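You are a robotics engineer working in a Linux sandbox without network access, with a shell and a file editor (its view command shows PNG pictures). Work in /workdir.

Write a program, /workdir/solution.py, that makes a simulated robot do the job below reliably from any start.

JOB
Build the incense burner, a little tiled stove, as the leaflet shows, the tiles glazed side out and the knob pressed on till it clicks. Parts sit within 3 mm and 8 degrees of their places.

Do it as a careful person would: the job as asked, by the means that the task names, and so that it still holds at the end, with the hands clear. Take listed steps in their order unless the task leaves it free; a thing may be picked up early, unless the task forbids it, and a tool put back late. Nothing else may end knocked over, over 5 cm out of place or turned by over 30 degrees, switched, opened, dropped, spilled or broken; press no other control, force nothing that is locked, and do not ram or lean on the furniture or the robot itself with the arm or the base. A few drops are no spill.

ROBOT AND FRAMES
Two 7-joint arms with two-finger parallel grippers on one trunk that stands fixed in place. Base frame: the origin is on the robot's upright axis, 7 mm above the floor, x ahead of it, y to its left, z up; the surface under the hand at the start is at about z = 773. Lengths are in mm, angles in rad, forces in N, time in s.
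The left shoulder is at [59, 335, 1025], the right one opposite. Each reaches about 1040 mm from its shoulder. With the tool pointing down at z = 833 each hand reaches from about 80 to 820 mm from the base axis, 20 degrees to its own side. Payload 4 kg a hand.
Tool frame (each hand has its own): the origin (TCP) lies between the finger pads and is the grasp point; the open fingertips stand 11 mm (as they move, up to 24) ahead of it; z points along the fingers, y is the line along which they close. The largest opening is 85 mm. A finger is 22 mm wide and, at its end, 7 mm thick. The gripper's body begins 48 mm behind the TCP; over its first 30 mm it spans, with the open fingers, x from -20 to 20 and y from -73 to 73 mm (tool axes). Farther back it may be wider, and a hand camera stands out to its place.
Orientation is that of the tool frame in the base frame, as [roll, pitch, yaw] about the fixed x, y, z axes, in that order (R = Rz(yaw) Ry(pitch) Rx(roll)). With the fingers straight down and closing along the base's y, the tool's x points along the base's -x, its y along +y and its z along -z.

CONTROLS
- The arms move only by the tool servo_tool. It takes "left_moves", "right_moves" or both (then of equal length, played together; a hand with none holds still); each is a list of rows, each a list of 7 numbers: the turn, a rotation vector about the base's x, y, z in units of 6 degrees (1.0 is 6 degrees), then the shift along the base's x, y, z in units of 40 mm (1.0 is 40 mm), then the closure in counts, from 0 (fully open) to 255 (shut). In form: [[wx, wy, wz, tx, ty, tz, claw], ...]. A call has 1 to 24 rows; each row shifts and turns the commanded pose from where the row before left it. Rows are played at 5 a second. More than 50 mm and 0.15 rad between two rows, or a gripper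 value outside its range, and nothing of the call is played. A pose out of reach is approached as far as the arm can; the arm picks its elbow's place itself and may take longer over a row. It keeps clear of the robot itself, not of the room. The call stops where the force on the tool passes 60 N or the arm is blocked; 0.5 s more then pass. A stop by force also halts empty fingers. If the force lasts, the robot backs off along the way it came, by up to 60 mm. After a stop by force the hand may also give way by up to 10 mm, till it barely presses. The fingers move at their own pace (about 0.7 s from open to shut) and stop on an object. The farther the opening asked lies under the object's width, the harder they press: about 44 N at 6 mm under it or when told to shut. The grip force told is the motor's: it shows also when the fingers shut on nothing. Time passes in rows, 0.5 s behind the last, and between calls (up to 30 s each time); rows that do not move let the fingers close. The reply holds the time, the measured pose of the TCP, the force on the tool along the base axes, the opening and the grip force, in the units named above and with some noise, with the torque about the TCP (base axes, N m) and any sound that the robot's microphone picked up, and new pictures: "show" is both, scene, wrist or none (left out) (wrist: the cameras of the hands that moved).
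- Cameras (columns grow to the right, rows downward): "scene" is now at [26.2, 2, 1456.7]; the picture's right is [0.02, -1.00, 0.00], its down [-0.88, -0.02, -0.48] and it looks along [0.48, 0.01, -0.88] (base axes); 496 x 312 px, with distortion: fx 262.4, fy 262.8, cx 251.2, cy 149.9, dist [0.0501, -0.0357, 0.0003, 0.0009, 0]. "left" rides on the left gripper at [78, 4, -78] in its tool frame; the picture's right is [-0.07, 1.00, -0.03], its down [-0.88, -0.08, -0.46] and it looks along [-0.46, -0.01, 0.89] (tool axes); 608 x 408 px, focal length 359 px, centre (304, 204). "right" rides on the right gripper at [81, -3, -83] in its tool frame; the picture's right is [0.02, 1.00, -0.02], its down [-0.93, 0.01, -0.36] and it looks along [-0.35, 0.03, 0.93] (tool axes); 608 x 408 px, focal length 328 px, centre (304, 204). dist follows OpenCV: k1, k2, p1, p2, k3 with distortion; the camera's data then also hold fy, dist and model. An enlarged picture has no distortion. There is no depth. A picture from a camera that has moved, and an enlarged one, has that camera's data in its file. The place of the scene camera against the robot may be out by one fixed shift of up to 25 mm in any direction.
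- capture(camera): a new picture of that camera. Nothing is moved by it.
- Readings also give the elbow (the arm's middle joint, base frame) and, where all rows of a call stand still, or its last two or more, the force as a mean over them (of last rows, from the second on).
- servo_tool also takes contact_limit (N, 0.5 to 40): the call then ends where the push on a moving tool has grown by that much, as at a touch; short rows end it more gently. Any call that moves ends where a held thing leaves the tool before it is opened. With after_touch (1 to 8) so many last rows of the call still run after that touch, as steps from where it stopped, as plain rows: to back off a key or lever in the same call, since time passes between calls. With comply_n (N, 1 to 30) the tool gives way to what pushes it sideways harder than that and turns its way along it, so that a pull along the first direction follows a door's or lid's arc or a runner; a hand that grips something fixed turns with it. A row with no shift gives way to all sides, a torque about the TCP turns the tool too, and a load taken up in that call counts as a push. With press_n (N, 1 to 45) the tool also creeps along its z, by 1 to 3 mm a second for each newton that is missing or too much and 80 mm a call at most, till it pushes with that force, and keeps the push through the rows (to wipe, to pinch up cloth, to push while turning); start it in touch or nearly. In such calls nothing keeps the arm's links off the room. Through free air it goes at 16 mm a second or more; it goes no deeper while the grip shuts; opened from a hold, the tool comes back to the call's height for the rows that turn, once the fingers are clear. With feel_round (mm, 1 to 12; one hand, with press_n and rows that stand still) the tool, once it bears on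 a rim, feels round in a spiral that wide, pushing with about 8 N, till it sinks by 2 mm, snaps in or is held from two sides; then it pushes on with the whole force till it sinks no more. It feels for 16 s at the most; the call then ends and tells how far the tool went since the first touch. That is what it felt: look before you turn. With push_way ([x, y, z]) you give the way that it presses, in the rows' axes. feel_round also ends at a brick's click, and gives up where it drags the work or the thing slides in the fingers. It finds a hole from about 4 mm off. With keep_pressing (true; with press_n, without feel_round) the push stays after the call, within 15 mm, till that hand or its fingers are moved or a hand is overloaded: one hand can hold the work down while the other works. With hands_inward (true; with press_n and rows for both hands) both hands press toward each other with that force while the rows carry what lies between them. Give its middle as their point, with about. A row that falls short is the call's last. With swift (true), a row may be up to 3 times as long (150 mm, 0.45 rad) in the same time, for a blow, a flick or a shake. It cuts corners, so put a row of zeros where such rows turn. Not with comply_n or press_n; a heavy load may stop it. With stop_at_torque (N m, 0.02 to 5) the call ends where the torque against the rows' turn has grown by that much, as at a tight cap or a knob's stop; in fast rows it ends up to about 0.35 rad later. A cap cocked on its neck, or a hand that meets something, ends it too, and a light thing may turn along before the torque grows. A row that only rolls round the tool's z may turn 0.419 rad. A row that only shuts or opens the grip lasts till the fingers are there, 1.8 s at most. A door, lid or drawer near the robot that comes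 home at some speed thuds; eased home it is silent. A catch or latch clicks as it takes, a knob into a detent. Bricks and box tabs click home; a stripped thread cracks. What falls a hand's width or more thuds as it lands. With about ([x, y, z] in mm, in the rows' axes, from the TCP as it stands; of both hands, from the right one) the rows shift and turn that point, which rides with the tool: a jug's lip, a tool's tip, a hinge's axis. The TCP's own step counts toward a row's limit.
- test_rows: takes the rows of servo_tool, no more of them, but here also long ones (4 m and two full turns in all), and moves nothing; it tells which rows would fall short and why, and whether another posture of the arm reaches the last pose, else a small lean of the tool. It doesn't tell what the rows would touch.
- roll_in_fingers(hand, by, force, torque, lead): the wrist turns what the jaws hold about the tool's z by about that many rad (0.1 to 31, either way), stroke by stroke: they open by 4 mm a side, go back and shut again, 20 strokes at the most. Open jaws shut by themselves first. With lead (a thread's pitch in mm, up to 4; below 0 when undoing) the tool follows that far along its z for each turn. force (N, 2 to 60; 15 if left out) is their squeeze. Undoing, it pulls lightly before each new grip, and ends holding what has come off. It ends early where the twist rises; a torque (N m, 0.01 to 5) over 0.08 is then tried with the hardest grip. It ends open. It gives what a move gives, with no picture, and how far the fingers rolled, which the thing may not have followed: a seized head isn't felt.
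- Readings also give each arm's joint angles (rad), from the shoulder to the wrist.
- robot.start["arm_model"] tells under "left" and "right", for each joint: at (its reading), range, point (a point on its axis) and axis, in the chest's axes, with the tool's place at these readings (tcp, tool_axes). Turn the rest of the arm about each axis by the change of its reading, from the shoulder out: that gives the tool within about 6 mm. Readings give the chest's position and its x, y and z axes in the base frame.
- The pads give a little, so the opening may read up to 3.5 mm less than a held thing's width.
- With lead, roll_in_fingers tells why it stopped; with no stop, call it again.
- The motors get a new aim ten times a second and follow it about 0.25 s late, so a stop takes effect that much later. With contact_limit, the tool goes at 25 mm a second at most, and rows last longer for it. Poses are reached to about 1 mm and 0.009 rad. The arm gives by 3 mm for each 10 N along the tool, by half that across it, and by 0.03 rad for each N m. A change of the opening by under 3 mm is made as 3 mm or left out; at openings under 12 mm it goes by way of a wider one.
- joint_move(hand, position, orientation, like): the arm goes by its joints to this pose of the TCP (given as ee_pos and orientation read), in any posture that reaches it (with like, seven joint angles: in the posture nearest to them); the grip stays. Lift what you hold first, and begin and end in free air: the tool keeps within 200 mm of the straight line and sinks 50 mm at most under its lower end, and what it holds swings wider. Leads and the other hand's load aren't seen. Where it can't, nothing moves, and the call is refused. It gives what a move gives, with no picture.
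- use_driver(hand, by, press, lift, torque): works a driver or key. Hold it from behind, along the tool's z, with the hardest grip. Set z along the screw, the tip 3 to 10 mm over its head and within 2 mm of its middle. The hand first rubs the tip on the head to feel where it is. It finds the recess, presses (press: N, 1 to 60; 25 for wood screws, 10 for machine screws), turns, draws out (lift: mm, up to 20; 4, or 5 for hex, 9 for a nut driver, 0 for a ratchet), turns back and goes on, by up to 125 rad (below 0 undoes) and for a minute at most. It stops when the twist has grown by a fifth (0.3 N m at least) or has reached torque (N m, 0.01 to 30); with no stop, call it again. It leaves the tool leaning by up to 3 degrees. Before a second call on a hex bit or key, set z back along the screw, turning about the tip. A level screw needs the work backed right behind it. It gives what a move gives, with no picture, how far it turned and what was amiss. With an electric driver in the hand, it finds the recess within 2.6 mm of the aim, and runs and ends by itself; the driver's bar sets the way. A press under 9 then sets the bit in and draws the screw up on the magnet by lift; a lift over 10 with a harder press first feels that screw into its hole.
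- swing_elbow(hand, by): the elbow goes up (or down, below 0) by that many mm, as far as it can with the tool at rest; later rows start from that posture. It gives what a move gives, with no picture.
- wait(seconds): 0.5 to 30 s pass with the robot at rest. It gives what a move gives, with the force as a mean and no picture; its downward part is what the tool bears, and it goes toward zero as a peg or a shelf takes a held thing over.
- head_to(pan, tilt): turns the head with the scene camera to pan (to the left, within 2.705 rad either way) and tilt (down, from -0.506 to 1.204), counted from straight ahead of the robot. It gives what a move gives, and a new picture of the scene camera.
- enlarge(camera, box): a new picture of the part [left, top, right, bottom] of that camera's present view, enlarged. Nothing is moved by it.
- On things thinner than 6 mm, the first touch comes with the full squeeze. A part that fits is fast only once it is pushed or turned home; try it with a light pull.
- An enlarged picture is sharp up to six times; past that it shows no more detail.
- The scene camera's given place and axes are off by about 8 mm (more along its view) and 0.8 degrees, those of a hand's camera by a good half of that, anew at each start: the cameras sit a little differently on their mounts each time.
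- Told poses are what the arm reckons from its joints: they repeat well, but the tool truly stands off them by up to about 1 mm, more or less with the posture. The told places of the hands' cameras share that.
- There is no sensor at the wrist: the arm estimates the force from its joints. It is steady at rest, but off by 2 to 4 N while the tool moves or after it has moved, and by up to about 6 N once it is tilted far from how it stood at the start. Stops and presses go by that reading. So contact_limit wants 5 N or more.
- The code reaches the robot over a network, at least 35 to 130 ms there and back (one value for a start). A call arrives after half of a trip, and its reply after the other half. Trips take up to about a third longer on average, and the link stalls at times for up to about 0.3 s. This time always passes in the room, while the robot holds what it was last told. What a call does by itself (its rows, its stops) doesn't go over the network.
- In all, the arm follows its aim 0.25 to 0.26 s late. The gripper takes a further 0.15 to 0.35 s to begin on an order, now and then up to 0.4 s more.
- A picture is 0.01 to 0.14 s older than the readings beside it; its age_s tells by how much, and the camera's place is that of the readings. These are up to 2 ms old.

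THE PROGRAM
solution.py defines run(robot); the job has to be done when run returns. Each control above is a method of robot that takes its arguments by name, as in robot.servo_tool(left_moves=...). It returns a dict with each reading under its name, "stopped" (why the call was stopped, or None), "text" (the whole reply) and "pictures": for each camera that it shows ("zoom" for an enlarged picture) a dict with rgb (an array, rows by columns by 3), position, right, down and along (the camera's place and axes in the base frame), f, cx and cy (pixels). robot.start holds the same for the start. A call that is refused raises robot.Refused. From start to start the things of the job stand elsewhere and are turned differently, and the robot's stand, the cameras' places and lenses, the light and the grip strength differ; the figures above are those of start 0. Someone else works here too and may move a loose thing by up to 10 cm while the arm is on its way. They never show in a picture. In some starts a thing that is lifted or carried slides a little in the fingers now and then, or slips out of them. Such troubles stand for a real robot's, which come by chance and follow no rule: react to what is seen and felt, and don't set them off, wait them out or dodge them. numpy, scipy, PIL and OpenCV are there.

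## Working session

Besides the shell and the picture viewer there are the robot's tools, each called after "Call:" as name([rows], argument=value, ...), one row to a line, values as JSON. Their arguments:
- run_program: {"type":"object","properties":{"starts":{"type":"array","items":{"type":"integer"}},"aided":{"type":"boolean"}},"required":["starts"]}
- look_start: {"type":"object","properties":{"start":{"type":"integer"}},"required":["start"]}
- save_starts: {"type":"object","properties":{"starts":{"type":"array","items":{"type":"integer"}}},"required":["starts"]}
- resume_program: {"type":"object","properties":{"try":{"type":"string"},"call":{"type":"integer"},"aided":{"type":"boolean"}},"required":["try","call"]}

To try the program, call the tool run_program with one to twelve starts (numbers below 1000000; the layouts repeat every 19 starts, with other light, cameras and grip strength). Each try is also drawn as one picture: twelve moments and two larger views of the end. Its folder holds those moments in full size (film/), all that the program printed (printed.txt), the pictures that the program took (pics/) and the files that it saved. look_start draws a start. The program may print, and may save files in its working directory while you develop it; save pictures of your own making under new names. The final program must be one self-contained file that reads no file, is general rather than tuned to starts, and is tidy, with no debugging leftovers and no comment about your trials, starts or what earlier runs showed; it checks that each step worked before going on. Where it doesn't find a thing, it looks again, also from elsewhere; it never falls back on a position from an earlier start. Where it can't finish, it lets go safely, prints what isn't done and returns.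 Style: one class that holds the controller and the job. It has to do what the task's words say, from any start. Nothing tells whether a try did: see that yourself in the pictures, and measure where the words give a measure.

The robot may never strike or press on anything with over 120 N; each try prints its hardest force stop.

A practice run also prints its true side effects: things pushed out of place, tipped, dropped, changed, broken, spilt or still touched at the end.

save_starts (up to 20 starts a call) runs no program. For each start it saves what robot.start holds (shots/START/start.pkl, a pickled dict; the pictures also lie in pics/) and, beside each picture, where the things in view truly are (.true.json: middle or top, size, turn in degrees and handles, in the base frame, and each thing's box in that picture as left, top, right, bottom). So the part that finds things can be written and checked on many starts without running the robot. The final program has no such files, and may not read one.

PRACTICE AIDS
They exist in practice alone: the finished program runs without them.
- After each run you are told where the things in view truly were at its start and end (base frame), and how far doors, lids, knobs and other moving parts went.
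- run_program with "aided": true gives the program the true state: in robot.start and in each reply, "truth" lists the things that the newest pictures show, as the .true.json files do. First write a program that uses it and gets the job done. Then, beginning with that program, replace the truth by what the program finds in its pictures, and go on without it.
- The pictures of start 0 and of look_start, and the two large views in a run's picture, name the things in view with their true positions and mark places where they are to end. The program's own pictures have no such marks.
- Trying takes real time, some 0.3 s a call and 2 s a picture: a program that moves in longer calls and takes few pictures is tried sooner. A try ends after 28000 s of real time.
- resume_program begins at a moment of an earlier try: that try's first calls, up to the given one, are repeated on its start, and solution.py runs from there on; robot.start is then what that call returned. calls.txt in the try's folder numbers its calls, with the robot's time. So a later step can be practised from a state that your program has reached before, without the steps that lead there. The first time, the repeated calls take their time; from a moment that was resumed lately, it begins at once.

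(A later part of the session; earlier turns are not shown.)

```bash
cd /workdir && ls && wc -l src/*.py && cat src/a_geo.py src/b_models.py
```

```text
base0.py
base1.py
dev_tail.py
devlib.py
exp.py
fit1.py
fit2.py
fit3.py
fit4.py
fit5.py
mk.sh
mont.py
off.py
pics
runs
shots
solution.py
src
start0
t1.py
t10.py
t11.py
t12.py
t2.py
t3.py
t4.py
t5.py
t6.py
t7.py
t8.py
t9.py
tmp
tri.py
  170 src/a_geo.py
  151 src/b_models.py
  132 src/c_fit.py
  185 src/d_find.py
   40 src/e_arm.py
  209 src/f_ctl.py
  259 src/g_see.py
 1146 total
"""Builds the tiled incense burner with two arms, guided by the two hand cameras.

Every part has a small solid model. Colour finds the parts, fitting the models' edges to the
pictures measures them, and each part is lined up with its seat while both are in view.
Lengths are in mm, angles in rad, and poses are 4 x 4 matrices.
"""
from functools import cache, partial
from itertools import product
from types import SimpleNamespace as Record

import cv2
import numpy as np
from scipy.ndimage import maximum_filter
from scipy.optimize import least_squares
from scipy.spatial import ConvexHull
from scipy.spatial.transform import Rotation

# ---------------------------------------------------------------- poses

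X, Y, Z = np.eye(3)
norm = np.linalg.norm


def unit(v):
    return v / np.maximum(norm(v, axis=-1, keepdims=True), 1e-9)


def wrap(angle, period=2 * np.pi):
    return (angle + period / 2) % period - period / 2


def rot(vector):
    return cv2.Rodrigues(np.array(vector, float))[0]


def rotvec(matrix):
    return Rotation.from_matrix(matrix[:3, :3]).as_rotvec()


def pose(position=(0, 0, 0), axes=np.eye(3)):
    matrix = np.eye(4)
    matrix[:3, :3], matrix[:3, 3] = axes, position
    return matrix


def turn(vector):
    return pose(axes=rot(vector))


def inverse(matrix):
    return np.linalg.inv(matrix)


def apply(matrix, points):
    return np.asarray(points, float) @ matrix[:3, :3].T + matrix[:3, 3]


def heading(vector):
    return np.arctan2(vector[1], vector[0])


def nudged(matrix, change):
    """The pose shifted by change[:3] and turned about its own origin by change[3:6]."""
    return pose(matrix[:3, 3] + change[:3], rot(change[3:6]) @ matrix[:3, :3])


def shortest_turn(start, end):
    """The least rotation that takes one direction to another."""
    axis = np.cross(start, end)
    angle = np.arctan2(norm(axis), np.dot(start, end))
    if norm(axis) < 1e-6:
        axis = np.cross(start, X if abs(start[0]) < 0.7 else Y)
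    return rot(unit(axis) * angle)


# ---------------------------------------------------------------- solid models

GREY, WHITE, GREEN, TAN, RED, BRASS, BROWN, DARK = range(8)


def box(xs, ys, zs, colour):
    return np.array(list(product(xs, ys, zs)), float), colour


def rounded(xs, ys, zs, radius, colour):
    """A box with rounded edges."""
    corners = box(xs, ys, zs, colour)[0]
    eighth = unit(np.array(list(product((0, 1), repeat=3))[1:], float)) - 1
    return (corners[:, None] + radius * np.sign(corners - corners.mean(0))[:, None] * eighth).reshape(-1, 3), colour


def lathe(profile, colour, sides=32):
    """A convex solid of revolution about z, from (radius, height) pairs."""
    angles = np.arange(sides) * 2 * np.pi / sides
    return np.array([(r * np.cos(a), r * np.sin(a), z) for r, z in profile for a in angles]), colour


def depths(shape, points):
    """How far each point lies outside each solid of the shape (below 0 inside)."""
    return np.maximum.reduceat(points @ shape.planes[:, :3].T + shape.planes[:, 3], shape.first, axis=1)


def hull_edges(corners, hull, spacing):
    """Points along a convex solid's edges, with their directions and the two faces' normals."""
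    rows = []
    for face, neighbours in enumerate(hull.neighbors):
        for opposite, other in enumerate(neighbours):
            one, two = hull.equations[face, :3], hull.equations[other, :3]
            if other > face and one @ two < 0.99999:
                a, b = corners[np.delete(hull.simplices[face], opposite)]
                count = max(1, round(norm(b - a) / spacing))
                points = a + np.outer((np.arange(count) + 0.5) / count, b - a)
                rows.append(np.c_[points, np.tile(np.r_[unit(b - a), one, two], (count, 1))])
    return np.vstack(rows)


def hull_skin(corners, hull, spacing):
    """Points spread evenly over a convex solid's surface, with their normals."""
    a, b, c = corners[hull.simplices].transpose(1, 0, 2)
    area = np.cumsum(norm(np.cross(b - a, c - a), axis=1) / 2)
    index = np.arange(max(8, int(area[-1] / spacing ** 2))) + 0.5
    face = np.searchsorted(area, index / len(index) * area[-1])
    u, v = index * 0.7548777 % 1, index * 0.5698403 % 1
    u, v = np.where(u + v > 1, 1 - u, u)[:, None], np.where(u + v > 1, 1 - v, v)[:, None]
    return np.c_[a[face] + u * (b - a)[face] + v * (c - a)[face], hull.equations[face, :3]]


def make_shape(solids, scale=1.0, spacing=2.0, skin_spacing=3.0):
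    """Joins convex solids into one model with sampled edges and surface."""
    corners = [points * scale for points, _ in solids]
    hulls = [ConvexHull(points) for points in corners]
    planes = [np.unique(hull.equations.round(5), axis=0) for hull in hulls]
    colours = np.array([colour for _, colour in solids])
    shape = Record(planes=np.vstack(planes), first=np.cumsum([0] + [len(p) for p in planes[:-1]]),
                   solids=corners, colours=colours, corners=np.vstack(corners))
    edges = [hull_edges(c, h, spacing) for c, h in zip(corners, hulls)]
    colour = np.repeat(colours, [len(e) for e in edges])
    point, along, one, two = np.hsplit(np.vstack(edges), 4)
    alike = colour[:, None] == colours
    past_one = depths(shape, point + 0.06 * one - 0.02 * two) < 0
    past_two = depths(shape, point + 0.06 * two - 0.02 * one) < 0
    keep = ~((past_one | past_two) & alike).any(1) & ~(past_one.any(1) & past_two.any(1))
    shape.edge, shape.along, shape.one, shape.two = point[keep], along[keep], one[keep], two[keep]
    shape.edge_colour = colour[keep]
    shape.sharp = (shape.one * shape.two).sum(1) < 0.6
    skins = [hull_skin(c, h, skin_spacing) for c, h in zip(corners, hulls)]
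    point, normal = np.hsplit(np.vstack(skins), 2)
    keep = (depths(shape, point + 0.06 * normal) > 0).all(1)
    shape.skin, shape.normal = point[keep], normal[keep]
    shape.skin_colour = np.repeat(colours, [len(s) for s in skins])[keep]
    shape.low, shape.high = shape.corners.min(0), shape.corners.max(0)
    shape.middle = (shape.low + shape.high) / 2
    shape.radius = norm(shape.corners - shape.middle, axis=1).max()
    return shape


def hidden_by(shape, eye, points, margin=-0.05):
    """Which points the shape, grown by the margin, hides from the eye (all in the shape's frame)."""
    rays = points - eye
    hidden = np.zeros(len(points), bool)
    near = norm(np.cross(unit(rays), shape.middle - eye), axis=1) < shape.radius + 2 * abs(margin)
    if near.any():
        outside = (shape.planes[:, :3] @ eye + shape.planes[:, 3] - margin).astype(np.float32)
        rate = (rays[near] @ shape.planes[:, :3].T + 1e-7).astype(np.float32)
        crossing = -outside / rate
        enter = np.maximum.reduceat(np.where(rate < 0, crossing, 0), shape.first, axis=1)
        leave = np.minimum.reduceat(np.where(rate > 0, crossing, 1), shape.first, axis=1)
        hidden[near] = (np.maximum(enter, 0) < np.minimum(leave, 1)).any(1)
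    return hidden


# ---------------------------------------------------------------- the kit, at scale 1
# Each part's origin is the middle of its foot. The stove's front and a tile's glaze face -y.

BASE_TOP, POST_TOP, POST_PITCH, STOVE_Y = 16.0, 99.2, 54.75, 8.8
TILE_HEIGHT, CORNICE_PLUG, CORNICE_TOP = 41.2, 7.7, 16.2
BOARD_HALF, BOARD_THICKNESS = np.array([131.1, 448.8]), 9.3


def frame_solids():
    solids = [box((-103.75, 103.75), (-55.7, 55.7), (0, BASE_TOP), WHITE),
              box((-51.7, -3), (-51.8, -27.5), (BASE_TOP - 1, BASE_TOP + 0.3), DARK)]
    for i, j in product((-1, 1), repeat=2):
        solids.append(box((i * 74.6, i * 95.4), (STOVE_Y + j * 17.8, STOVE_Y + j * 25.2),
                          (BASE_TOP - 1, BASE_TOP + 0.07), GREY))
    a, b = 4.6, 7.7
    middle = [((-a, a), (-b, b)), ((-b, b), (a, b)), ((-b, b), (-b, -a))]
    corner = [((-a, b), (-a, b)), ((a, b), (-b, b)), ((-b, b), (a, b)), ((-b, -a), (-b, -a))]
    for i, j in product((-1, 0, 1), (-1, 1)):
        for xs, ys in corner if i else middle:
            solids.append(box(i * POST_PITCH + (i or 1) * np.array(xs), STOVE_Y + j * (POST_PITCH / 2 + np.array(ys)),
                              (BASE_TOP, POST_TOP), GREEN))
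    return solids


def board_solids():
    """The work board with its racks; the origin is on its top, and x points to the leaflet."""
    deep, wide = BOARD_HALF
    solids = [box((-deep, deep), (-wide, wide), (-BOARD_THICKNESS, -0.1), TAN),
              box((4.9 - deep, deep - 4.9), (4.9 - wide, wide - 4.9), (-1, 0), GREY)]
    for x, end, rail in product((-24.5, -93.0), (-1, 1), (-1, 1)):
        solids.append(box((x + rail * 4.9, x + rail * 11.4), (end * 127.3, end * 318.6), (0, 10.7), TAN))
    return solids


def leaflet_solids():
    """The room that the leaflet and its stand may take behind the board."""
    return [(np.array([(x, y, z) for y in (-236, 176) for x, z in ((139, -9), (255, 275), (330, 275), (330, -9))],
                      float), WHITE)]


TILE = [rounded((-22.4, 22.4), (-0.6, 3.6), (0, TILE_HEIGHT), 1.0, TAN),
        rounded((-22.4, 22.4), (-3.6, -0.6), (0, TILE_HEIGHT), 1.0, GREEN)]
BENCH_LEGS = [box((-9.5, 9.5), (end * 18.6, end * 24.35), (0, 21.9), TAN) for end in (-1, 1)]
SOLIDS = {
    "frame": frame_solids(),
    "board": board_solids(),
    "leaflet": leaflet_solids(),
    "tile": TILE,
    "door": TILE + [box((-15.7, 15.7), (-4.2, -3.6), (5.5, 33.5), DARK), box((-13.5, -4.5), (-5.4, -4.2), (18, 21.5), BRASS)],
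    "bench": [rounded((-11.5, 11.5), (-29.9, 29.9), (27.6, 33.1), 1.9, RED),
              rounded((-11.6, 11.6), (-30.3, 30.3), (21.9, 27.6), 1.0, TAN)] + BENCH_LEGS,
    "cornice": [rounded((-67.3, 67.3), (-40, 40), (CORNICE_PLUG, CORNICE_TOP), 2.8, GREEN),
                rounded((-49.8, 49.8), (-18.3, 18.3), (0, CORNICE_PLUG + 2), 1.8, TAN),
                lathe([(22.1, CORNICE_TOP), (22.1, 24.3)], WHITE),
                lathe([(18.4, 23), (18.4, 24.37)], GREEN)],
    "dish": [lathe([(16.75, 0), (17.5, 0.75), (17.5, 16.85), (16.75, 17.6)], BRASS),
             lathe([(8.7, 17.75), (8.7, 17.85)], BRASS, 24)],
    "cone": [lathe([(6.7, 0), (6.7, 12.8), (1.5, 23.4)], BROWN, 24)],
    "dome": [lathe([(27.5, 0), (27.4, 22), (25.7, 32), (21.4, 40), (15, 45.5), (5, 48.5)], WHITE),
             lathe([(2.9, 48), (2.9, 55.5), (1.9, 57)], BRASS, 16)],
    "knob": [lathe([(7.8, 0), (7.8, 8.3)], GREEN, 24),
             lathe([(6.7, 8.3), (7.95, 12.6), (6.6, 17), (2.8, 21.2)], GREEN, 24)],
}
KIT = {"cornice": 1, "dome": 1, "bench": 2, "dish": 1, "tile": 12, "cone": 1, "knob": 1}
# The turn about z after which a part looks the same; round parts have none.
PERIODS = {"tile": 2 * np.pi, "door": 2 * np.pi, "bench": np.pi, "cornice": np.pi}
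# How a part may stand, and how it may lie after a fall: its upward direction and the colour it shows.
RESTS = {"tile": [(Z, GREEN)], "door": [(Z, GREEN)], "cornice": [(Z, GREEN)],
         "bench": [(Z, RED), (unit(Z + 0.2 * Y), RED)], "dish": [(Z, BRASS), (unit(Z + 0.5 * X), BRASS)],
         "cone": [(Z, BROWN), (X, BROWN)], "dome": [(Z, WHITE), (unit(Z + 0.25 * X), WHITE)],
         "knob": [(X, GREEN), (Z, GREEN)]}
FALLS = {"tile": [(-Y, GREEN), (Y, TAN), (X, GREEN)], "door": [(-Y, DARK), (Y, TAN), (X, GREEN), (-X, GREEN)],
         "cornice": [(unit(Z + 0.2 * X), GREEN), (unit(Z + 0.3 * Y), GREEN)],
         "bench": [(X, RED), (Y, RED), (-Z, TAN)], "dish": [(X, BRASS), (-Z, BRASS)],
         "cone": [], "dome": [(X, WHITE), (unit(X - Z), WHITE)], "knob": []}
SLIGHT, STEEP = (0, 0.14, 0.28, 0.42), (0.55, 0.7, 0.8, 0.9, 1.05)
# The ways to hold a part: the tool's spin, the part's width, the point between the pads,
# how far the fingertips reach past that point, the tool's pitches, and how much less it is liked.
TILE_HOLDS = [(0, 7.6, (x, 0, 34.7), 6.5, SLIGHT[:3], 0.1 * abs(x)) for x in (-4, 0, 4)]
TILE_HOLDS += [(0, 7.6, (x, 0, 33), 8, STEEP + SLIGHT[3:], 3) for x in (-13, 0, 13)]
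TILE_HOLDS += [(np.pi / 2, 44.8, (0, y, 22), 0, STEEP + SLIGHT[:1], 3) for y in (-5.5, -4.5, 0, 4.5, 5.5)]
HOLDS = {"tile": TILE_HOLDS, "door": TILE_HOLDS,
         "bench": [(0, 60.6, (0, 0, 26), 9, SLIGHT, 0), (np.pi / 2, 23.2, (0, 0, 26), 7, SLIGHT, 0.8),
                   (0, 60.6, (0, 0, 24), 3, STEEP + (2.2, 2.36, 2.5), 3), (np.pi / 2, 23.2, (0, 0, 26), 7, STEEP, 3)],
         "cornice": [(k * np.pi / 8, 44.2, (0, 0, 21), 3.3, SLIGHT[:2], 0) for k in range(8)],
         "dish": [(0, 35, (0, 0, 14), 4.2, SLIGHT, 0), (0, 35, (0, 0, 10), 2, STEEP + (2.36,), 3)],
         "cone": [(0, 13.4, (0, 0, 10), 4, SLIGHT, 0)] + [(0, 13.4, (0, 0, 10 + k / 2), k, STEEP, 3 - k / 2) for k in (0, 1, 2)],
         "dome": [(0, 55, (0, 0, 17), 8, SLIGHT, 0), (0, 55, (0, 0, 18), 7, STEEP + (1.2, 1.6), 3)],
         "knob": [(0, 15.7, (0, 0, 9), 5, SLIGHT[:2], 0)] + [(0, 15.7, (0, 0, 9.5 + k / 2), k, STEEP, 3 - k / 2) for k in (1, 2, 3)]}


def seat_list():
    """The leaflet's steps: name, kind, what it sits on, place and yaw there, and the depth of its way in."""
    half, end = POST_PITCH / 2, POST_PITCH
    bays = [("front left", -half, -half, 0), ("front right", half, -half, 0), ("right", end, 0, 1),
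            ("back right", half, half, 2), ("back left", -half, half, 2), ("left", -end, 0, 3)]
    seats = [(f"{name} bench", "bench", "frame", (x, STOVE_Y, BASE_TOP - 6.4), 0, 6.4)
             for name, x in (("left", -85), ("right", 85))]
    for row, z in (("lower", BASE_TOP), ("upper", BASE_TOP + TILE_HEIGHT)):
        for name, x, y, quarters in bays:
            kind = "door" if (row, name) == ("lower", "front left") else "tile"
            seats.append((f"{row} {name} {kind}", kind, "frame", (x, STOVE_Y + y, z), quarters * np.pi / 2, POST_TOP - z))
    return seats + [("cornice", "cornice", "frame", (0, STOVE_Y, POST_TOP - CORNICE_PLUG), 0, CORNICE_PLUG),
                    ("dish", "dish", "cornice", (0, 0, CORNICE_TOP), 0, 8.1),
                    ("cone", "cone", "dish", (0, 0, 9.6), 0, 8.0),
                    ("dome", "dome", "cornice", (0, 0, CORNICE_TOP), 0, 33.0),
                    ("knob", "knob", "dome", (0, 0, 48.5), 0, 8.5)]


# ---------------------------------------------------------------- the hand, in its tool frame

def fingertip(gap):
    """How far the fingertips stand ahead of the TCP at this opening."""
    return 11 + np.sqrt(57.15 ** 2 - (gap / 2 - 5) ** 2) - np.sqrt(57.15 ** 2 - 37.5 ** 2)


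def pad_solids(gap):
    tip = fingertip(gap)
    outline = [(side * x, tip - back) for side in (-1, 1) for x, back in ((11, 37.5), (11, 3.5), (9.5, 1.3), (7.3, 0))]
    return [(np.array([(x, side * (gap / 2 + y), z) for x, z in outline for y in (0, 6.5)]), DARK) for side in (-1, 1)]


def finger_solids(gap):
    tip, inner = fingertip(gap), gap / 2
    links = [(7.5, [(inner + y, tip - back) for y in (6, 12.8) for back in (4.5, 38)]),
             (14.5, [(inner, tip - 37.5), (inner + 14, tip - 37.5), (inner + 33, tip - 44), (inner + 33, tip - 58),
                     (inner, tip - 58)]),
             (15.0, [(inner + 20, tip - 50), (inner + 33, tip - 48), (68, tip - 88), (68, tip - 106), (30, -100)]),
             (15.0, [(inner, tip - 44), (inner + 12, tip - 44), (19, -82), (7, -82)]),
             (19.5, [(0.62 * inner + y, tip - 63) for y in (2, 15)] + [(19, -82), (7, -82)])]
    return pad_solids(gap) + [(np.array([(x, side * y, z) for y, z in outline for x in (-half, half)]), DARK)
                              for half, outline in links for side in (-1, 1)]


BODY_SOLIDS = [(np.array([(x, s * y, z) for x in (-20, 20) for s in (-1, 1) for y, z in ((22, -48), (43, -82), (43, -98))],
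                         float), DARK),
               lathe([(22, -88), (39, -98), (47, -150), (50, -350)], DARK, 12),
               box((-60, -30), (-20, 20), (-125, -78), DARK),
               box((58, 108), (-24, 24), (-118, -66), DARK),
               box((30, 86), (-49, 49), (-170, -112), DARK)]


@cache
def hand_model(gap):
    """The fingers as a shape, and points all over the hand, at an opening in whole mm."""
    fingers = make_shape(finger_solids(gap), spacing=6, skin_spacing=9)
    body = make_shape(BODY_SOLIDS, spacing=14, skin_spacing=16)
    return Record(fingers=fingers, points=np.vstack([fingers.corners, fingers.edge, fingers.skin,
                                                     body.corners, body.edge[body.sharp], body.skin]))
```

```bash
cd /workdir && cat src/c_fit.py src/d_find.py
```

```text
# ---------------------------------------------------------------- fitting models to pictures

# How freely a fit may shift (mm) and turn (rad) a part: at will, or only across a level top.
LOOSE, LEVEL = (3, 3, 2, 0.08, 0.08, 0.15), (3, 3, 0.1, 0.005, 0.005, 0.15)


def pixels(view, points):
    """Picture coordinates of points that are given in the camera's frame."""
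    return points[..., :2] / np.maximum(points[..., 2:], 1.0) * view.focal + view.centre


def sample(image, where, border=cv2.BORDER_REPLICATE):
    """The image's values at any array of picture coordinates."""
    flat = where.reshape(-1, 2).astype(np.float32)
    padded = np.zeros((len(flat) // 1024 + 1, 1024, 2), np.float32)
    padded.reshape(-1, 2)[:len(flat)] = flat
    values = cv2.remap(image, padded, None, cv2.INTER_LINEAR, borderMode=border)
    return values.reshape((-1,) + image.shape[2:])[:len(flat)].reshape(where.shape[:-1] + image.shape[2:])


def in_picture(view, where, margin=3):
    height, width = view.rgb.shape[:2]
    return ((where > margin) & (where < (width - 1 - margin, height - 1 - margin))).all(-1)


def unobstructed(view, shape, to_camera, points, screens):
    """Which of a shape's points show; screens are other (shape, pose in the camera's frame, margin)."""
    seen = apply(to_camera, points)
    free = in_picture(view, pixels(view, seen)) & (seen[:, 2] > 20)
    free[free] = ~hidden_by(shape, inverse(to_camera)[:3, 3], points[free])
    for screen, place, margin in screens:
        back = inverse(place)
        free[free] = ~hidden_by(screen, back[:3, 3], apply(back, seen[free]), margin)
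    return free


def visible_edges(view, shape, to_camera, screens):
    """Indices of the edge points that show as creases or outline."""
    to_eye = inverse(to_camera)[:3, 3] - shape.edge
    one, two = (to_eye * shape.one).sum(1) > 0, (to_eye * shape.two).sum(1) > 0
    index = np.flatnonzero((one ^ two) | (one & two & shape.sharp))
    return index[unobstructed(view, shape, to_camera, shape.edge[index], screens)]


def edge_pixels(view, shape, to_camera, index):
    """Where the edge points fall in the picture, and the directions across the edges there."""
    where = pixels(view, apply(to_camera, shape.edge[index]))
    along = unit(pixels(view, apply(to_camera, shape.edge[index] + 0.1 * shape.along[index])) - where)
    return where, along[:, ::-1] * (1, -1)


def edge_strength(view, where, across):
    """How clearly the picture shows an edge across the given direction, from 0 to 1."""
    slope = norm(sample(view.tone, where + across) - sample(view.tone, where - across), axis=-1)
    sideways = across[..., ::-1] * (1, -1)
    other = norm(sample(view.tone, where + sideways) - sample(view.tone, where - sideways), axis=-1)
    return np.maximum(slope - other, 0) / (slope + 0.12)


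def nearest_edges(view, where, across, reach):
    """Offsets to the likeliest picture edges within reach pixels, and their weights."""
    steps = np.arange(-np.ceil(reach) - 2, np.ceil(reach) + 3)
    line = where[:, None] + steps[:, None] * across[:, None]
    sideways = 1.5 * across[:, None, ::-1] * (1, -1)
    profile = sum(sample(view.tone, line + k * sideways) for k in (-1, 0, 1)) / 3
    slope = norm(profile[:, 2:] - profile[:, :-2], axis=2)
    before, here, after = slope[:, :-2], slope[:, 1:-1], slope[:, 2:]
    clarity = here ** 2 / (here ** 2 + 0.05 ** 2) * ((here >= before) & (here > after) & (here > 0.015))
    best = np.arange(len(where)), (clarity * here ** 0.25 * np.exp(-(steps[2:-2] / reach) ** 2)).argmax(1)
    bend = np.minimum(before[best] - 2 * here[best] + after[best], -1e-6)
    offset = steps[2:-2][best[1]] + np.clip((before[best] - after[best]) / (2 * bend), -0.5, 0.5)
    return offset, clarity[best]


def fit_edges(sights, spread, reaches, start=None):
    """Finds the parameters that lay the models' edges on the pictures' edges.

    A sight is (view, shape, function from the parameters to the shape's pose in the camera's
    frame, screens). Spread is each parameter's prior deviation from zero, and reaches are the
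    search widths in mm, round by round. Returns the parameters, their deviations and the share
    of each sight's edges that was found.
    """
    spread = np.asarray(spread, float)
    values = np.zeros(len(spread)) if start is None else np.array(start, float)
    found = np.zeros((len(sights), 2))
    indices = [None] * len(sights)
    for number, reach in enumerate(reaches):
        slopes, offsets, weights, widths = [np.zeros((0, len(spread)))], [[]], [[]], [[]]
        for k, (view, shape, place, screens) in enumerate(sights):
            to_camera = place(values)
            if number % 2 == 0:
                indices[k] = visible_edges(view, shape, to_camera, screens)
            index = indices[k]
            found[k] = 0, len(index)
            if len(index) < 4:
                continue
            where, across = edge_pixels(view, shape, to_camera, index)
            per_mm = view.focal / np.median(apply(to_camera, shape.edge[index])[:, 2])
            width = np.clip(reach * per_mm, 1.6, 60)
            offset, weight = nearest_edges(view, where, across, width)
            found[k, 0] = (np.minimum(2 * weight, 1) * (abs(offset) < max(1.0, 0.45 * per_mm))).sum()
            moved = [pixels(view, apply(place(values + step), shape.edge[index])) for step in np.diag(spread * 1e-3)]
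            slopes.append(((np.array(moved) - where) * across).sum(2).T * 1e3)
            offsets.append(offset)
            weights.append(0.1 * weight / (1 + (0.25 * per_mm) ** 2))
            widths.append(np.full(len(index), width))
        slope, offset, weight, width = (np.concatenate(a) for a in (slopes, offsets, weights, widths))
        step = np.zeros(len(spread))
        for _ in range(4):
            trust = weight / (1 + ((offset - slope @ step) / (0.5 * width)) ** 2) ** 2
            normal = slope.T * trust @ slope + np.eye(len(spread))
            step = np.linalg.solve(normal, slope.T @ (trust * offset) - values / spread)
        values = values + step * spread
    return Record(values=values, deviation=np.sqrt(np.diag(inverse(normal))) * spread,
                  shares=found[:, 0] / np.maximum(found[:, 1], 1), count=found[:, 1].sum(),
                  share=found[:, 0].sum() / max(found[:, 1].sum(), 1))


def best_shift(view, shape, to_camera, screens, reach):
    """The shift across the view, within reach mm, at which most of a shape's edges show."""
    index = visible_edges(view, shape, to_camera, screens)
    if len(index) < 4:
        return np.zeros(3), 0.0
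    index = index[::len(index) // 300 + 1]
    where, across = edge_pixels(view, shape, to_camera, index)
    per_mm = view.focal / np.median(apply(to_camera, shape.edge[index])[:, 2])
    count = int(np.clip(reach * per_mm / 1.5, 1, 12))
    shifts = np.array(list(product(np.linspace(-reach, reach, 2 * count + 1), repeat=2)))
    score = edge_strength(view, where + per_mm * shifts[:, None], across).mean(1)
    return np.r_[shifts[score.argmax()], 0], score.max()



# ---------------------------------------------------------------- finding things in pictures

WAYS = 8


def toned(rgb, seams=False):
    """The picture with its noise evened out, and with its four quarters matched where they meet."""
    tone = np.sqrt(rgb.astype(np.float32) / 255 + 0.02)
    if seams:
        row, column = len(tone) // 2, tone.shape[1] // 2
        for half in (tone[:row], tone[row:]):
            half[:, column:] *= np.median(half[:, column - 1] / half[:, column], axis=0)
        tone[row:] *= np.median(tone[row - 1] / tone[row], axis=0)
    return cv2.GaussianBlur(tone, (0, 0), 0.7)


def camera_from_base(view):
    return inverse(view.tool @ view.hand.mount)


def locate(view, points):
    """Picture coordinates of points that are given in the base frame."""
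    return pixels(view, apply(camera_from_base(view), points))


def lattice(xs, ys, z=0.0):
    return np.stack(np.broadcast_arrays(np.asarray(xs)[:, None], np.asarray(ys), z), axis=-1).astype(float)


def finger_screen(view, margin=1.0):
    return hand_model(round(view.gap)).fingers, inverse(view.hand.mount), margin


def match_frame(view, near, reach, yaws):
    """Finds the frame roughly by its bright base, dark hearth and green posts. Returns pose and likeness."""
    pairs = [((x, side * 49), (x, side * 66)) for x in (-88, -64, 20, 42, 64, 88) for side in (-1, 1)]
    pairs += [((end * 94, y), (end * 115, y)) for y in (-42, -25, 9, 45) for end in (-1, 1)]
    pairs += [((-x, y), (x, -40)) for x in (-40, -27, -14) for y in (-40, 48)]
    pairs = np.dstack([pairs, np.full((len(pairs), 2), BASE_TOP)])
    posts = lattice(POST_PITCH * np.array([-1, 0, 1]), STOVE_Y + POST_PITCH * np.array([-0.5, 0.5]), POST_TOP - 4)
    red, green, blue = cv2.split(2 * np.log(cv2.GaussianBlur(view.tone, (0, 0), 1.5)))
    greenness = green - np.maximum(red, blue)
    greenness -= np.percentile(greenness, 75)
    steps = np.arange(-reach, reach + 1, 5.0)
    spots = (near + lattice(steps, steps)).reshape(-1, 1, 1, 3)
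    best = None, -1.0
    for yaw in yaws:
        where = locate(view, spots + apply(turn(Z * yaw), pairs))
        step = np.clip(sample(blue, where) @ (1, -1) / 0.35, -1, 1) * in_picture(view, where).all(-1)
        tops = np.clip(sample(greenness, locate(view, spots + apply(turn(Z * yaw), posts))) / 0.15, 0, 1)
        likeness = 0.7 * step.mean(1) + 0.3 * tops.mean((1, 2))
        if likeness.max() > best[1]:
            best = pose(spots[likeness.argmax()].ravel(), rot(Z * yaw)), likeness.max()
    return best


def match_board(views, scale, near):
    """Finds the board roughly, near a point on its top, by where its grey ends."""
    inner = BOARD_HALF - 4.9
    pairs = [[(side * (inner[0] + out), y, 0) for out in (-4, 4)] for y in np.linspace(-430, 430, 14) for side in (-1, 1)]
    pairs += [[(x, end * (inner[1] + out), 0) for out in (-4, 4)] for x in np.linspace(-110, 110, 8) for end in (-1, 1)]
    field = near + lattice(np.arange(-360, 361, 2), np.arange(-700, 701, 2))
    shown, seen = np.sum([evidence(view, open_sight(view, []), field, GREY) for view in views], axis=0)
    grey = (shown / (seen + 0.01)).astype(np.float32).T
    spots = lattice(np.arange(-130, 131, 2), np.arange(-160, 161, 2)).reshape(-1, 1, 1, 3)
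    best = None, -1.0
    for yaw in np.radians(np.arange(-14, 14, 0.5)):
        points = near + spots + scale * apply(turn(Z * yaw), pairs)
        step = (sample(grey, (points - field[0, 0])[..., :2] / 2) @ (1, -1)).mean(1)
        if step.max() > best[1]:
            best = pose(near + spots[step.argmax()].ravel(), rot(Z * yaw)), step.max()
    return best


def ramp(values, zero, one):
    return np.clip((values - zero) / (one - zero), 0, 1)


def colour_maps(view, grey):
    """For each pixel, how well (0 to 255) it fits each of the kit's colours; grey is the board's tone."""
    levels = 2 * np.log(view.tone / grey.astype(np.float32))
    burnt = ramp(view.rgb.astype(np.float32), 232, 248)
    red, green, blue = cv2.split(levels + burnt * (levels.max(2, keepdims=True) - levels))
    warm, yellow = red - green, green - blue
    neutral = ramp(np.hypot(warm, 0.7 * yellow), 0.14, 0.07)
    maps = {GREY: neutral * ramp(green, 0.4, 0.2) * ramp(green, -0.8, -0.5),
            WHITE: neutral * ramp(green, 0.12, 0.32),
            GREEN: ramp(warm, -0.03, -0.11) * ramp(yellow, -0.06, 0.02),
            TAN: ramp(warm, 0.03, 0.1) * ramp(warm, 0.65, 0.5) * ramp(yellow, 0.03, 0.1) * ramp(yellow, 0.75, 0.55),
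            RED: ramp(warm - yellow, 0.3, 0.5),
            BRASS: ramp(yellow - 0.5 * warm + 0.3 * ramp(green, 0.3, 0.55), 0.35, 0.55) * ramp(warm, -0.1, -0.02),
            BROWN: ramp(green, -0.3, -0.55) * ramp(warm - yellow, -0.02, 0.05) * ramp(warm, 0.04, 0.1)
            * ramp(warm, 0.42, 0.3),
            DARK: neutral * ramp(green, -0.1, -0.3)}
    return np.dstack([(255 * maps[colour]).astype(np.uint8) for colour in sorted(maps)])


def edge_maps(view, reach):
    """For each pixel and each of WAYS directions, how clear (0 to 255) an edge lies within reach pixels."""
    right, down = cv2.Sobel(view.tone, -1, 1, 0, scale=0.25), cv2.Sobel(view.tone, -1, 0, 1, scale=0.25)
    rr, rd, dd = (np.einsum("ijk,ijk->ij", a, b) for a, b in ((right, right), (right, down), (down, down)))
    slope, way = np.sqrt(rr + dd), np.arctan2(2 * rd, rr - dd)
    clarity = 255 * slope ** 2 / (slope ** 2 + 0.05 ** 2)
    disc = cv2.getStructuringElement(cv2.MORPH_ELLIPSE, (2 * reach + 1,) * 2)
    return np.dstack([cv2.dilate((clarity * ramp(np.cos(way - 2 * np.pi * k / WAYS), 0.6, 0.88)).astype(np.uint8), disc)
                      for k in range(WAYS)])


def colour_matches(view, shape, to_camera, screens):
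    """How well each visible point of a shape's surface shows its colour, from 0 to 1."""
    facing = (unit(inverse(to_camera)[:3, 3] - shape.skin) * shape.normal).sum(1)
    index = np.flatnonzero(facing > 0.15 + np.arange(len(facing)) * 0.618 % 1)
    index = index[unobstructed(view, shape, to_camera, shape.skin[index], screens)]
    column, row = pixels(view, apply(to_camera, shape.skin[index])).round().astype(int).T
    return view.colours[row, column, shape.skin_colour[index]] / 255


def open_sight(view, solids):
    """A picture that is 1 except at its border and where the fingers or these solids show."""
    sight = np.pad(np.ones(np.subtract(view.rgb.shape[:2], 2), np.uint8), 1)
    fingers, place, _ = finger_screen(view)
    seen = [apply(place, solid) for solid in fingers.solids] + [apply(camera_from_base(view), s) for s in solids]
    for corners in seen:
        if corners[:, 2].max() > 20:
            hull = cv2.convexHull(pixels(view, corners).clip(-3e4, 3e4).astype(np.int32))
            cv2.fillConvexPoly(sight, hull, 0)
            cv2.polylines(sight, [hull], True, 0, 5)
    return sight


def evidence(view, sight, points, colours):
    """How well the points show the given colours, and whether they are in sight."""
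    height, width = sight.shape
    where = locate(view, points).round()
    column, row = where[..., 0].clip(0, width - 1).astype(int), where[..., 1].clip(0, height - 1).astype(int)
    seen = sight[row, column]
    return view.colours[row, column, colours] * seen / np.float32(255), seen


def likeness(views, sights, shape, axes, spots, samples=36):
    """For the shape at each spot: how well its colours and its outline show (up to 1)."""
    sums = np.zeros((2, 2, len(spots)))
    for view, sight in zip(views, sights):
        to_camera = camera_from_base(view) @ pose(spots.mean(0), axes)
        eye = unit(inverse(to_camera)[:3, 3] - shape.middle)
        facing = np.cumsum((shape.normal @ eye).clip(0))
        skin = np.searchsorted(facing, (np.arange(samples) + 0.5) / samples * facing[-1])
        rim = np.flatnonzero((shape.one @ eye > 0) ^ (shape.two @ eye > 0))
        rim = rim[::len(rim) // (2 * samples) + 1]
        rim = rim[~hidden_by(shape, 1e3 * eye, shape.edge[rim])]
        ways = np.round(heading(edge_pixels(view, shape, to_camera, rim)[1].T) / np.pi * WAYS).astype(int) % WAYS
        for k, (points, marks) in enumerate([(shape.skin[skin], shape.skin_colour[skin]), (shape.edge[rim], ways - WAYS)]):
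            sums[k] += np.sum(evidence(view, sight, spots[:, None] + points @ axes.T, marks), axis=2)
    colour, outline = sums[:, 0] / (sums[:, 1] + samples / 4)
    return np.sqrt(colour) * outline


def sightings(views, sights, shape, rest, period, field, cell):
    """Likely poses, as (likeness, pose), of a shape that lies in this way on a point of the field.

    The field holds a lattice of points, cell mm apart, for each height that is tried.
    """
    up, colour = rest
    lying = shortest_turn(up, Z)
    key = shape.skin[(shape.skin_colour == colour) & (shape.normal @ up > 0.3)].mean(0)
    keys = field + Z * (key @ up - (shape.corners @ up).min())
    shown, seen = np.array([evidence(view, sight, keys, colour) for view, sight in zip(views, sights)]).swapaxes(0, 1)
    support = ((maximum_filter(shown, (1, 1, 3, 3)) * seen).sum(0) - 0.25 * min(len(views), 2)) / (seen.sum(0) + 0.01)
    seeds = support > max(0.45, np.sort(support, axis=None)[-15000:][0])
    count, patches = cv2.connectedComponents(cv2.dilate(seeds.any(0).astype(np.uint8), None))
    yaws = np.arange(0, period, 1.8 * cell / shape.radius) if period else [0]
    results = []
    for patch in range(1, count):
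        chosen = seeds & (patches == patch)
        useful = [k for k in range(len(views)) if seen[k][chosen].any()]
        for yaw in yaws:
            axes = rot(Z * yaw) @ lying
            spots = keys[chosen] - axes @ key
            scores = likeness([views[k] for k in useful], [sights[k] for k in useful], shape, axes, spots)
            while scores.max() > 0.3:
                results.append((scores.max(), pose(spots[scores.argmax()], axes)))
                scores[norm(spots - spots[scores.argmax()], axis=1) < 0.7 * shape.radius] = 0
    return results
```

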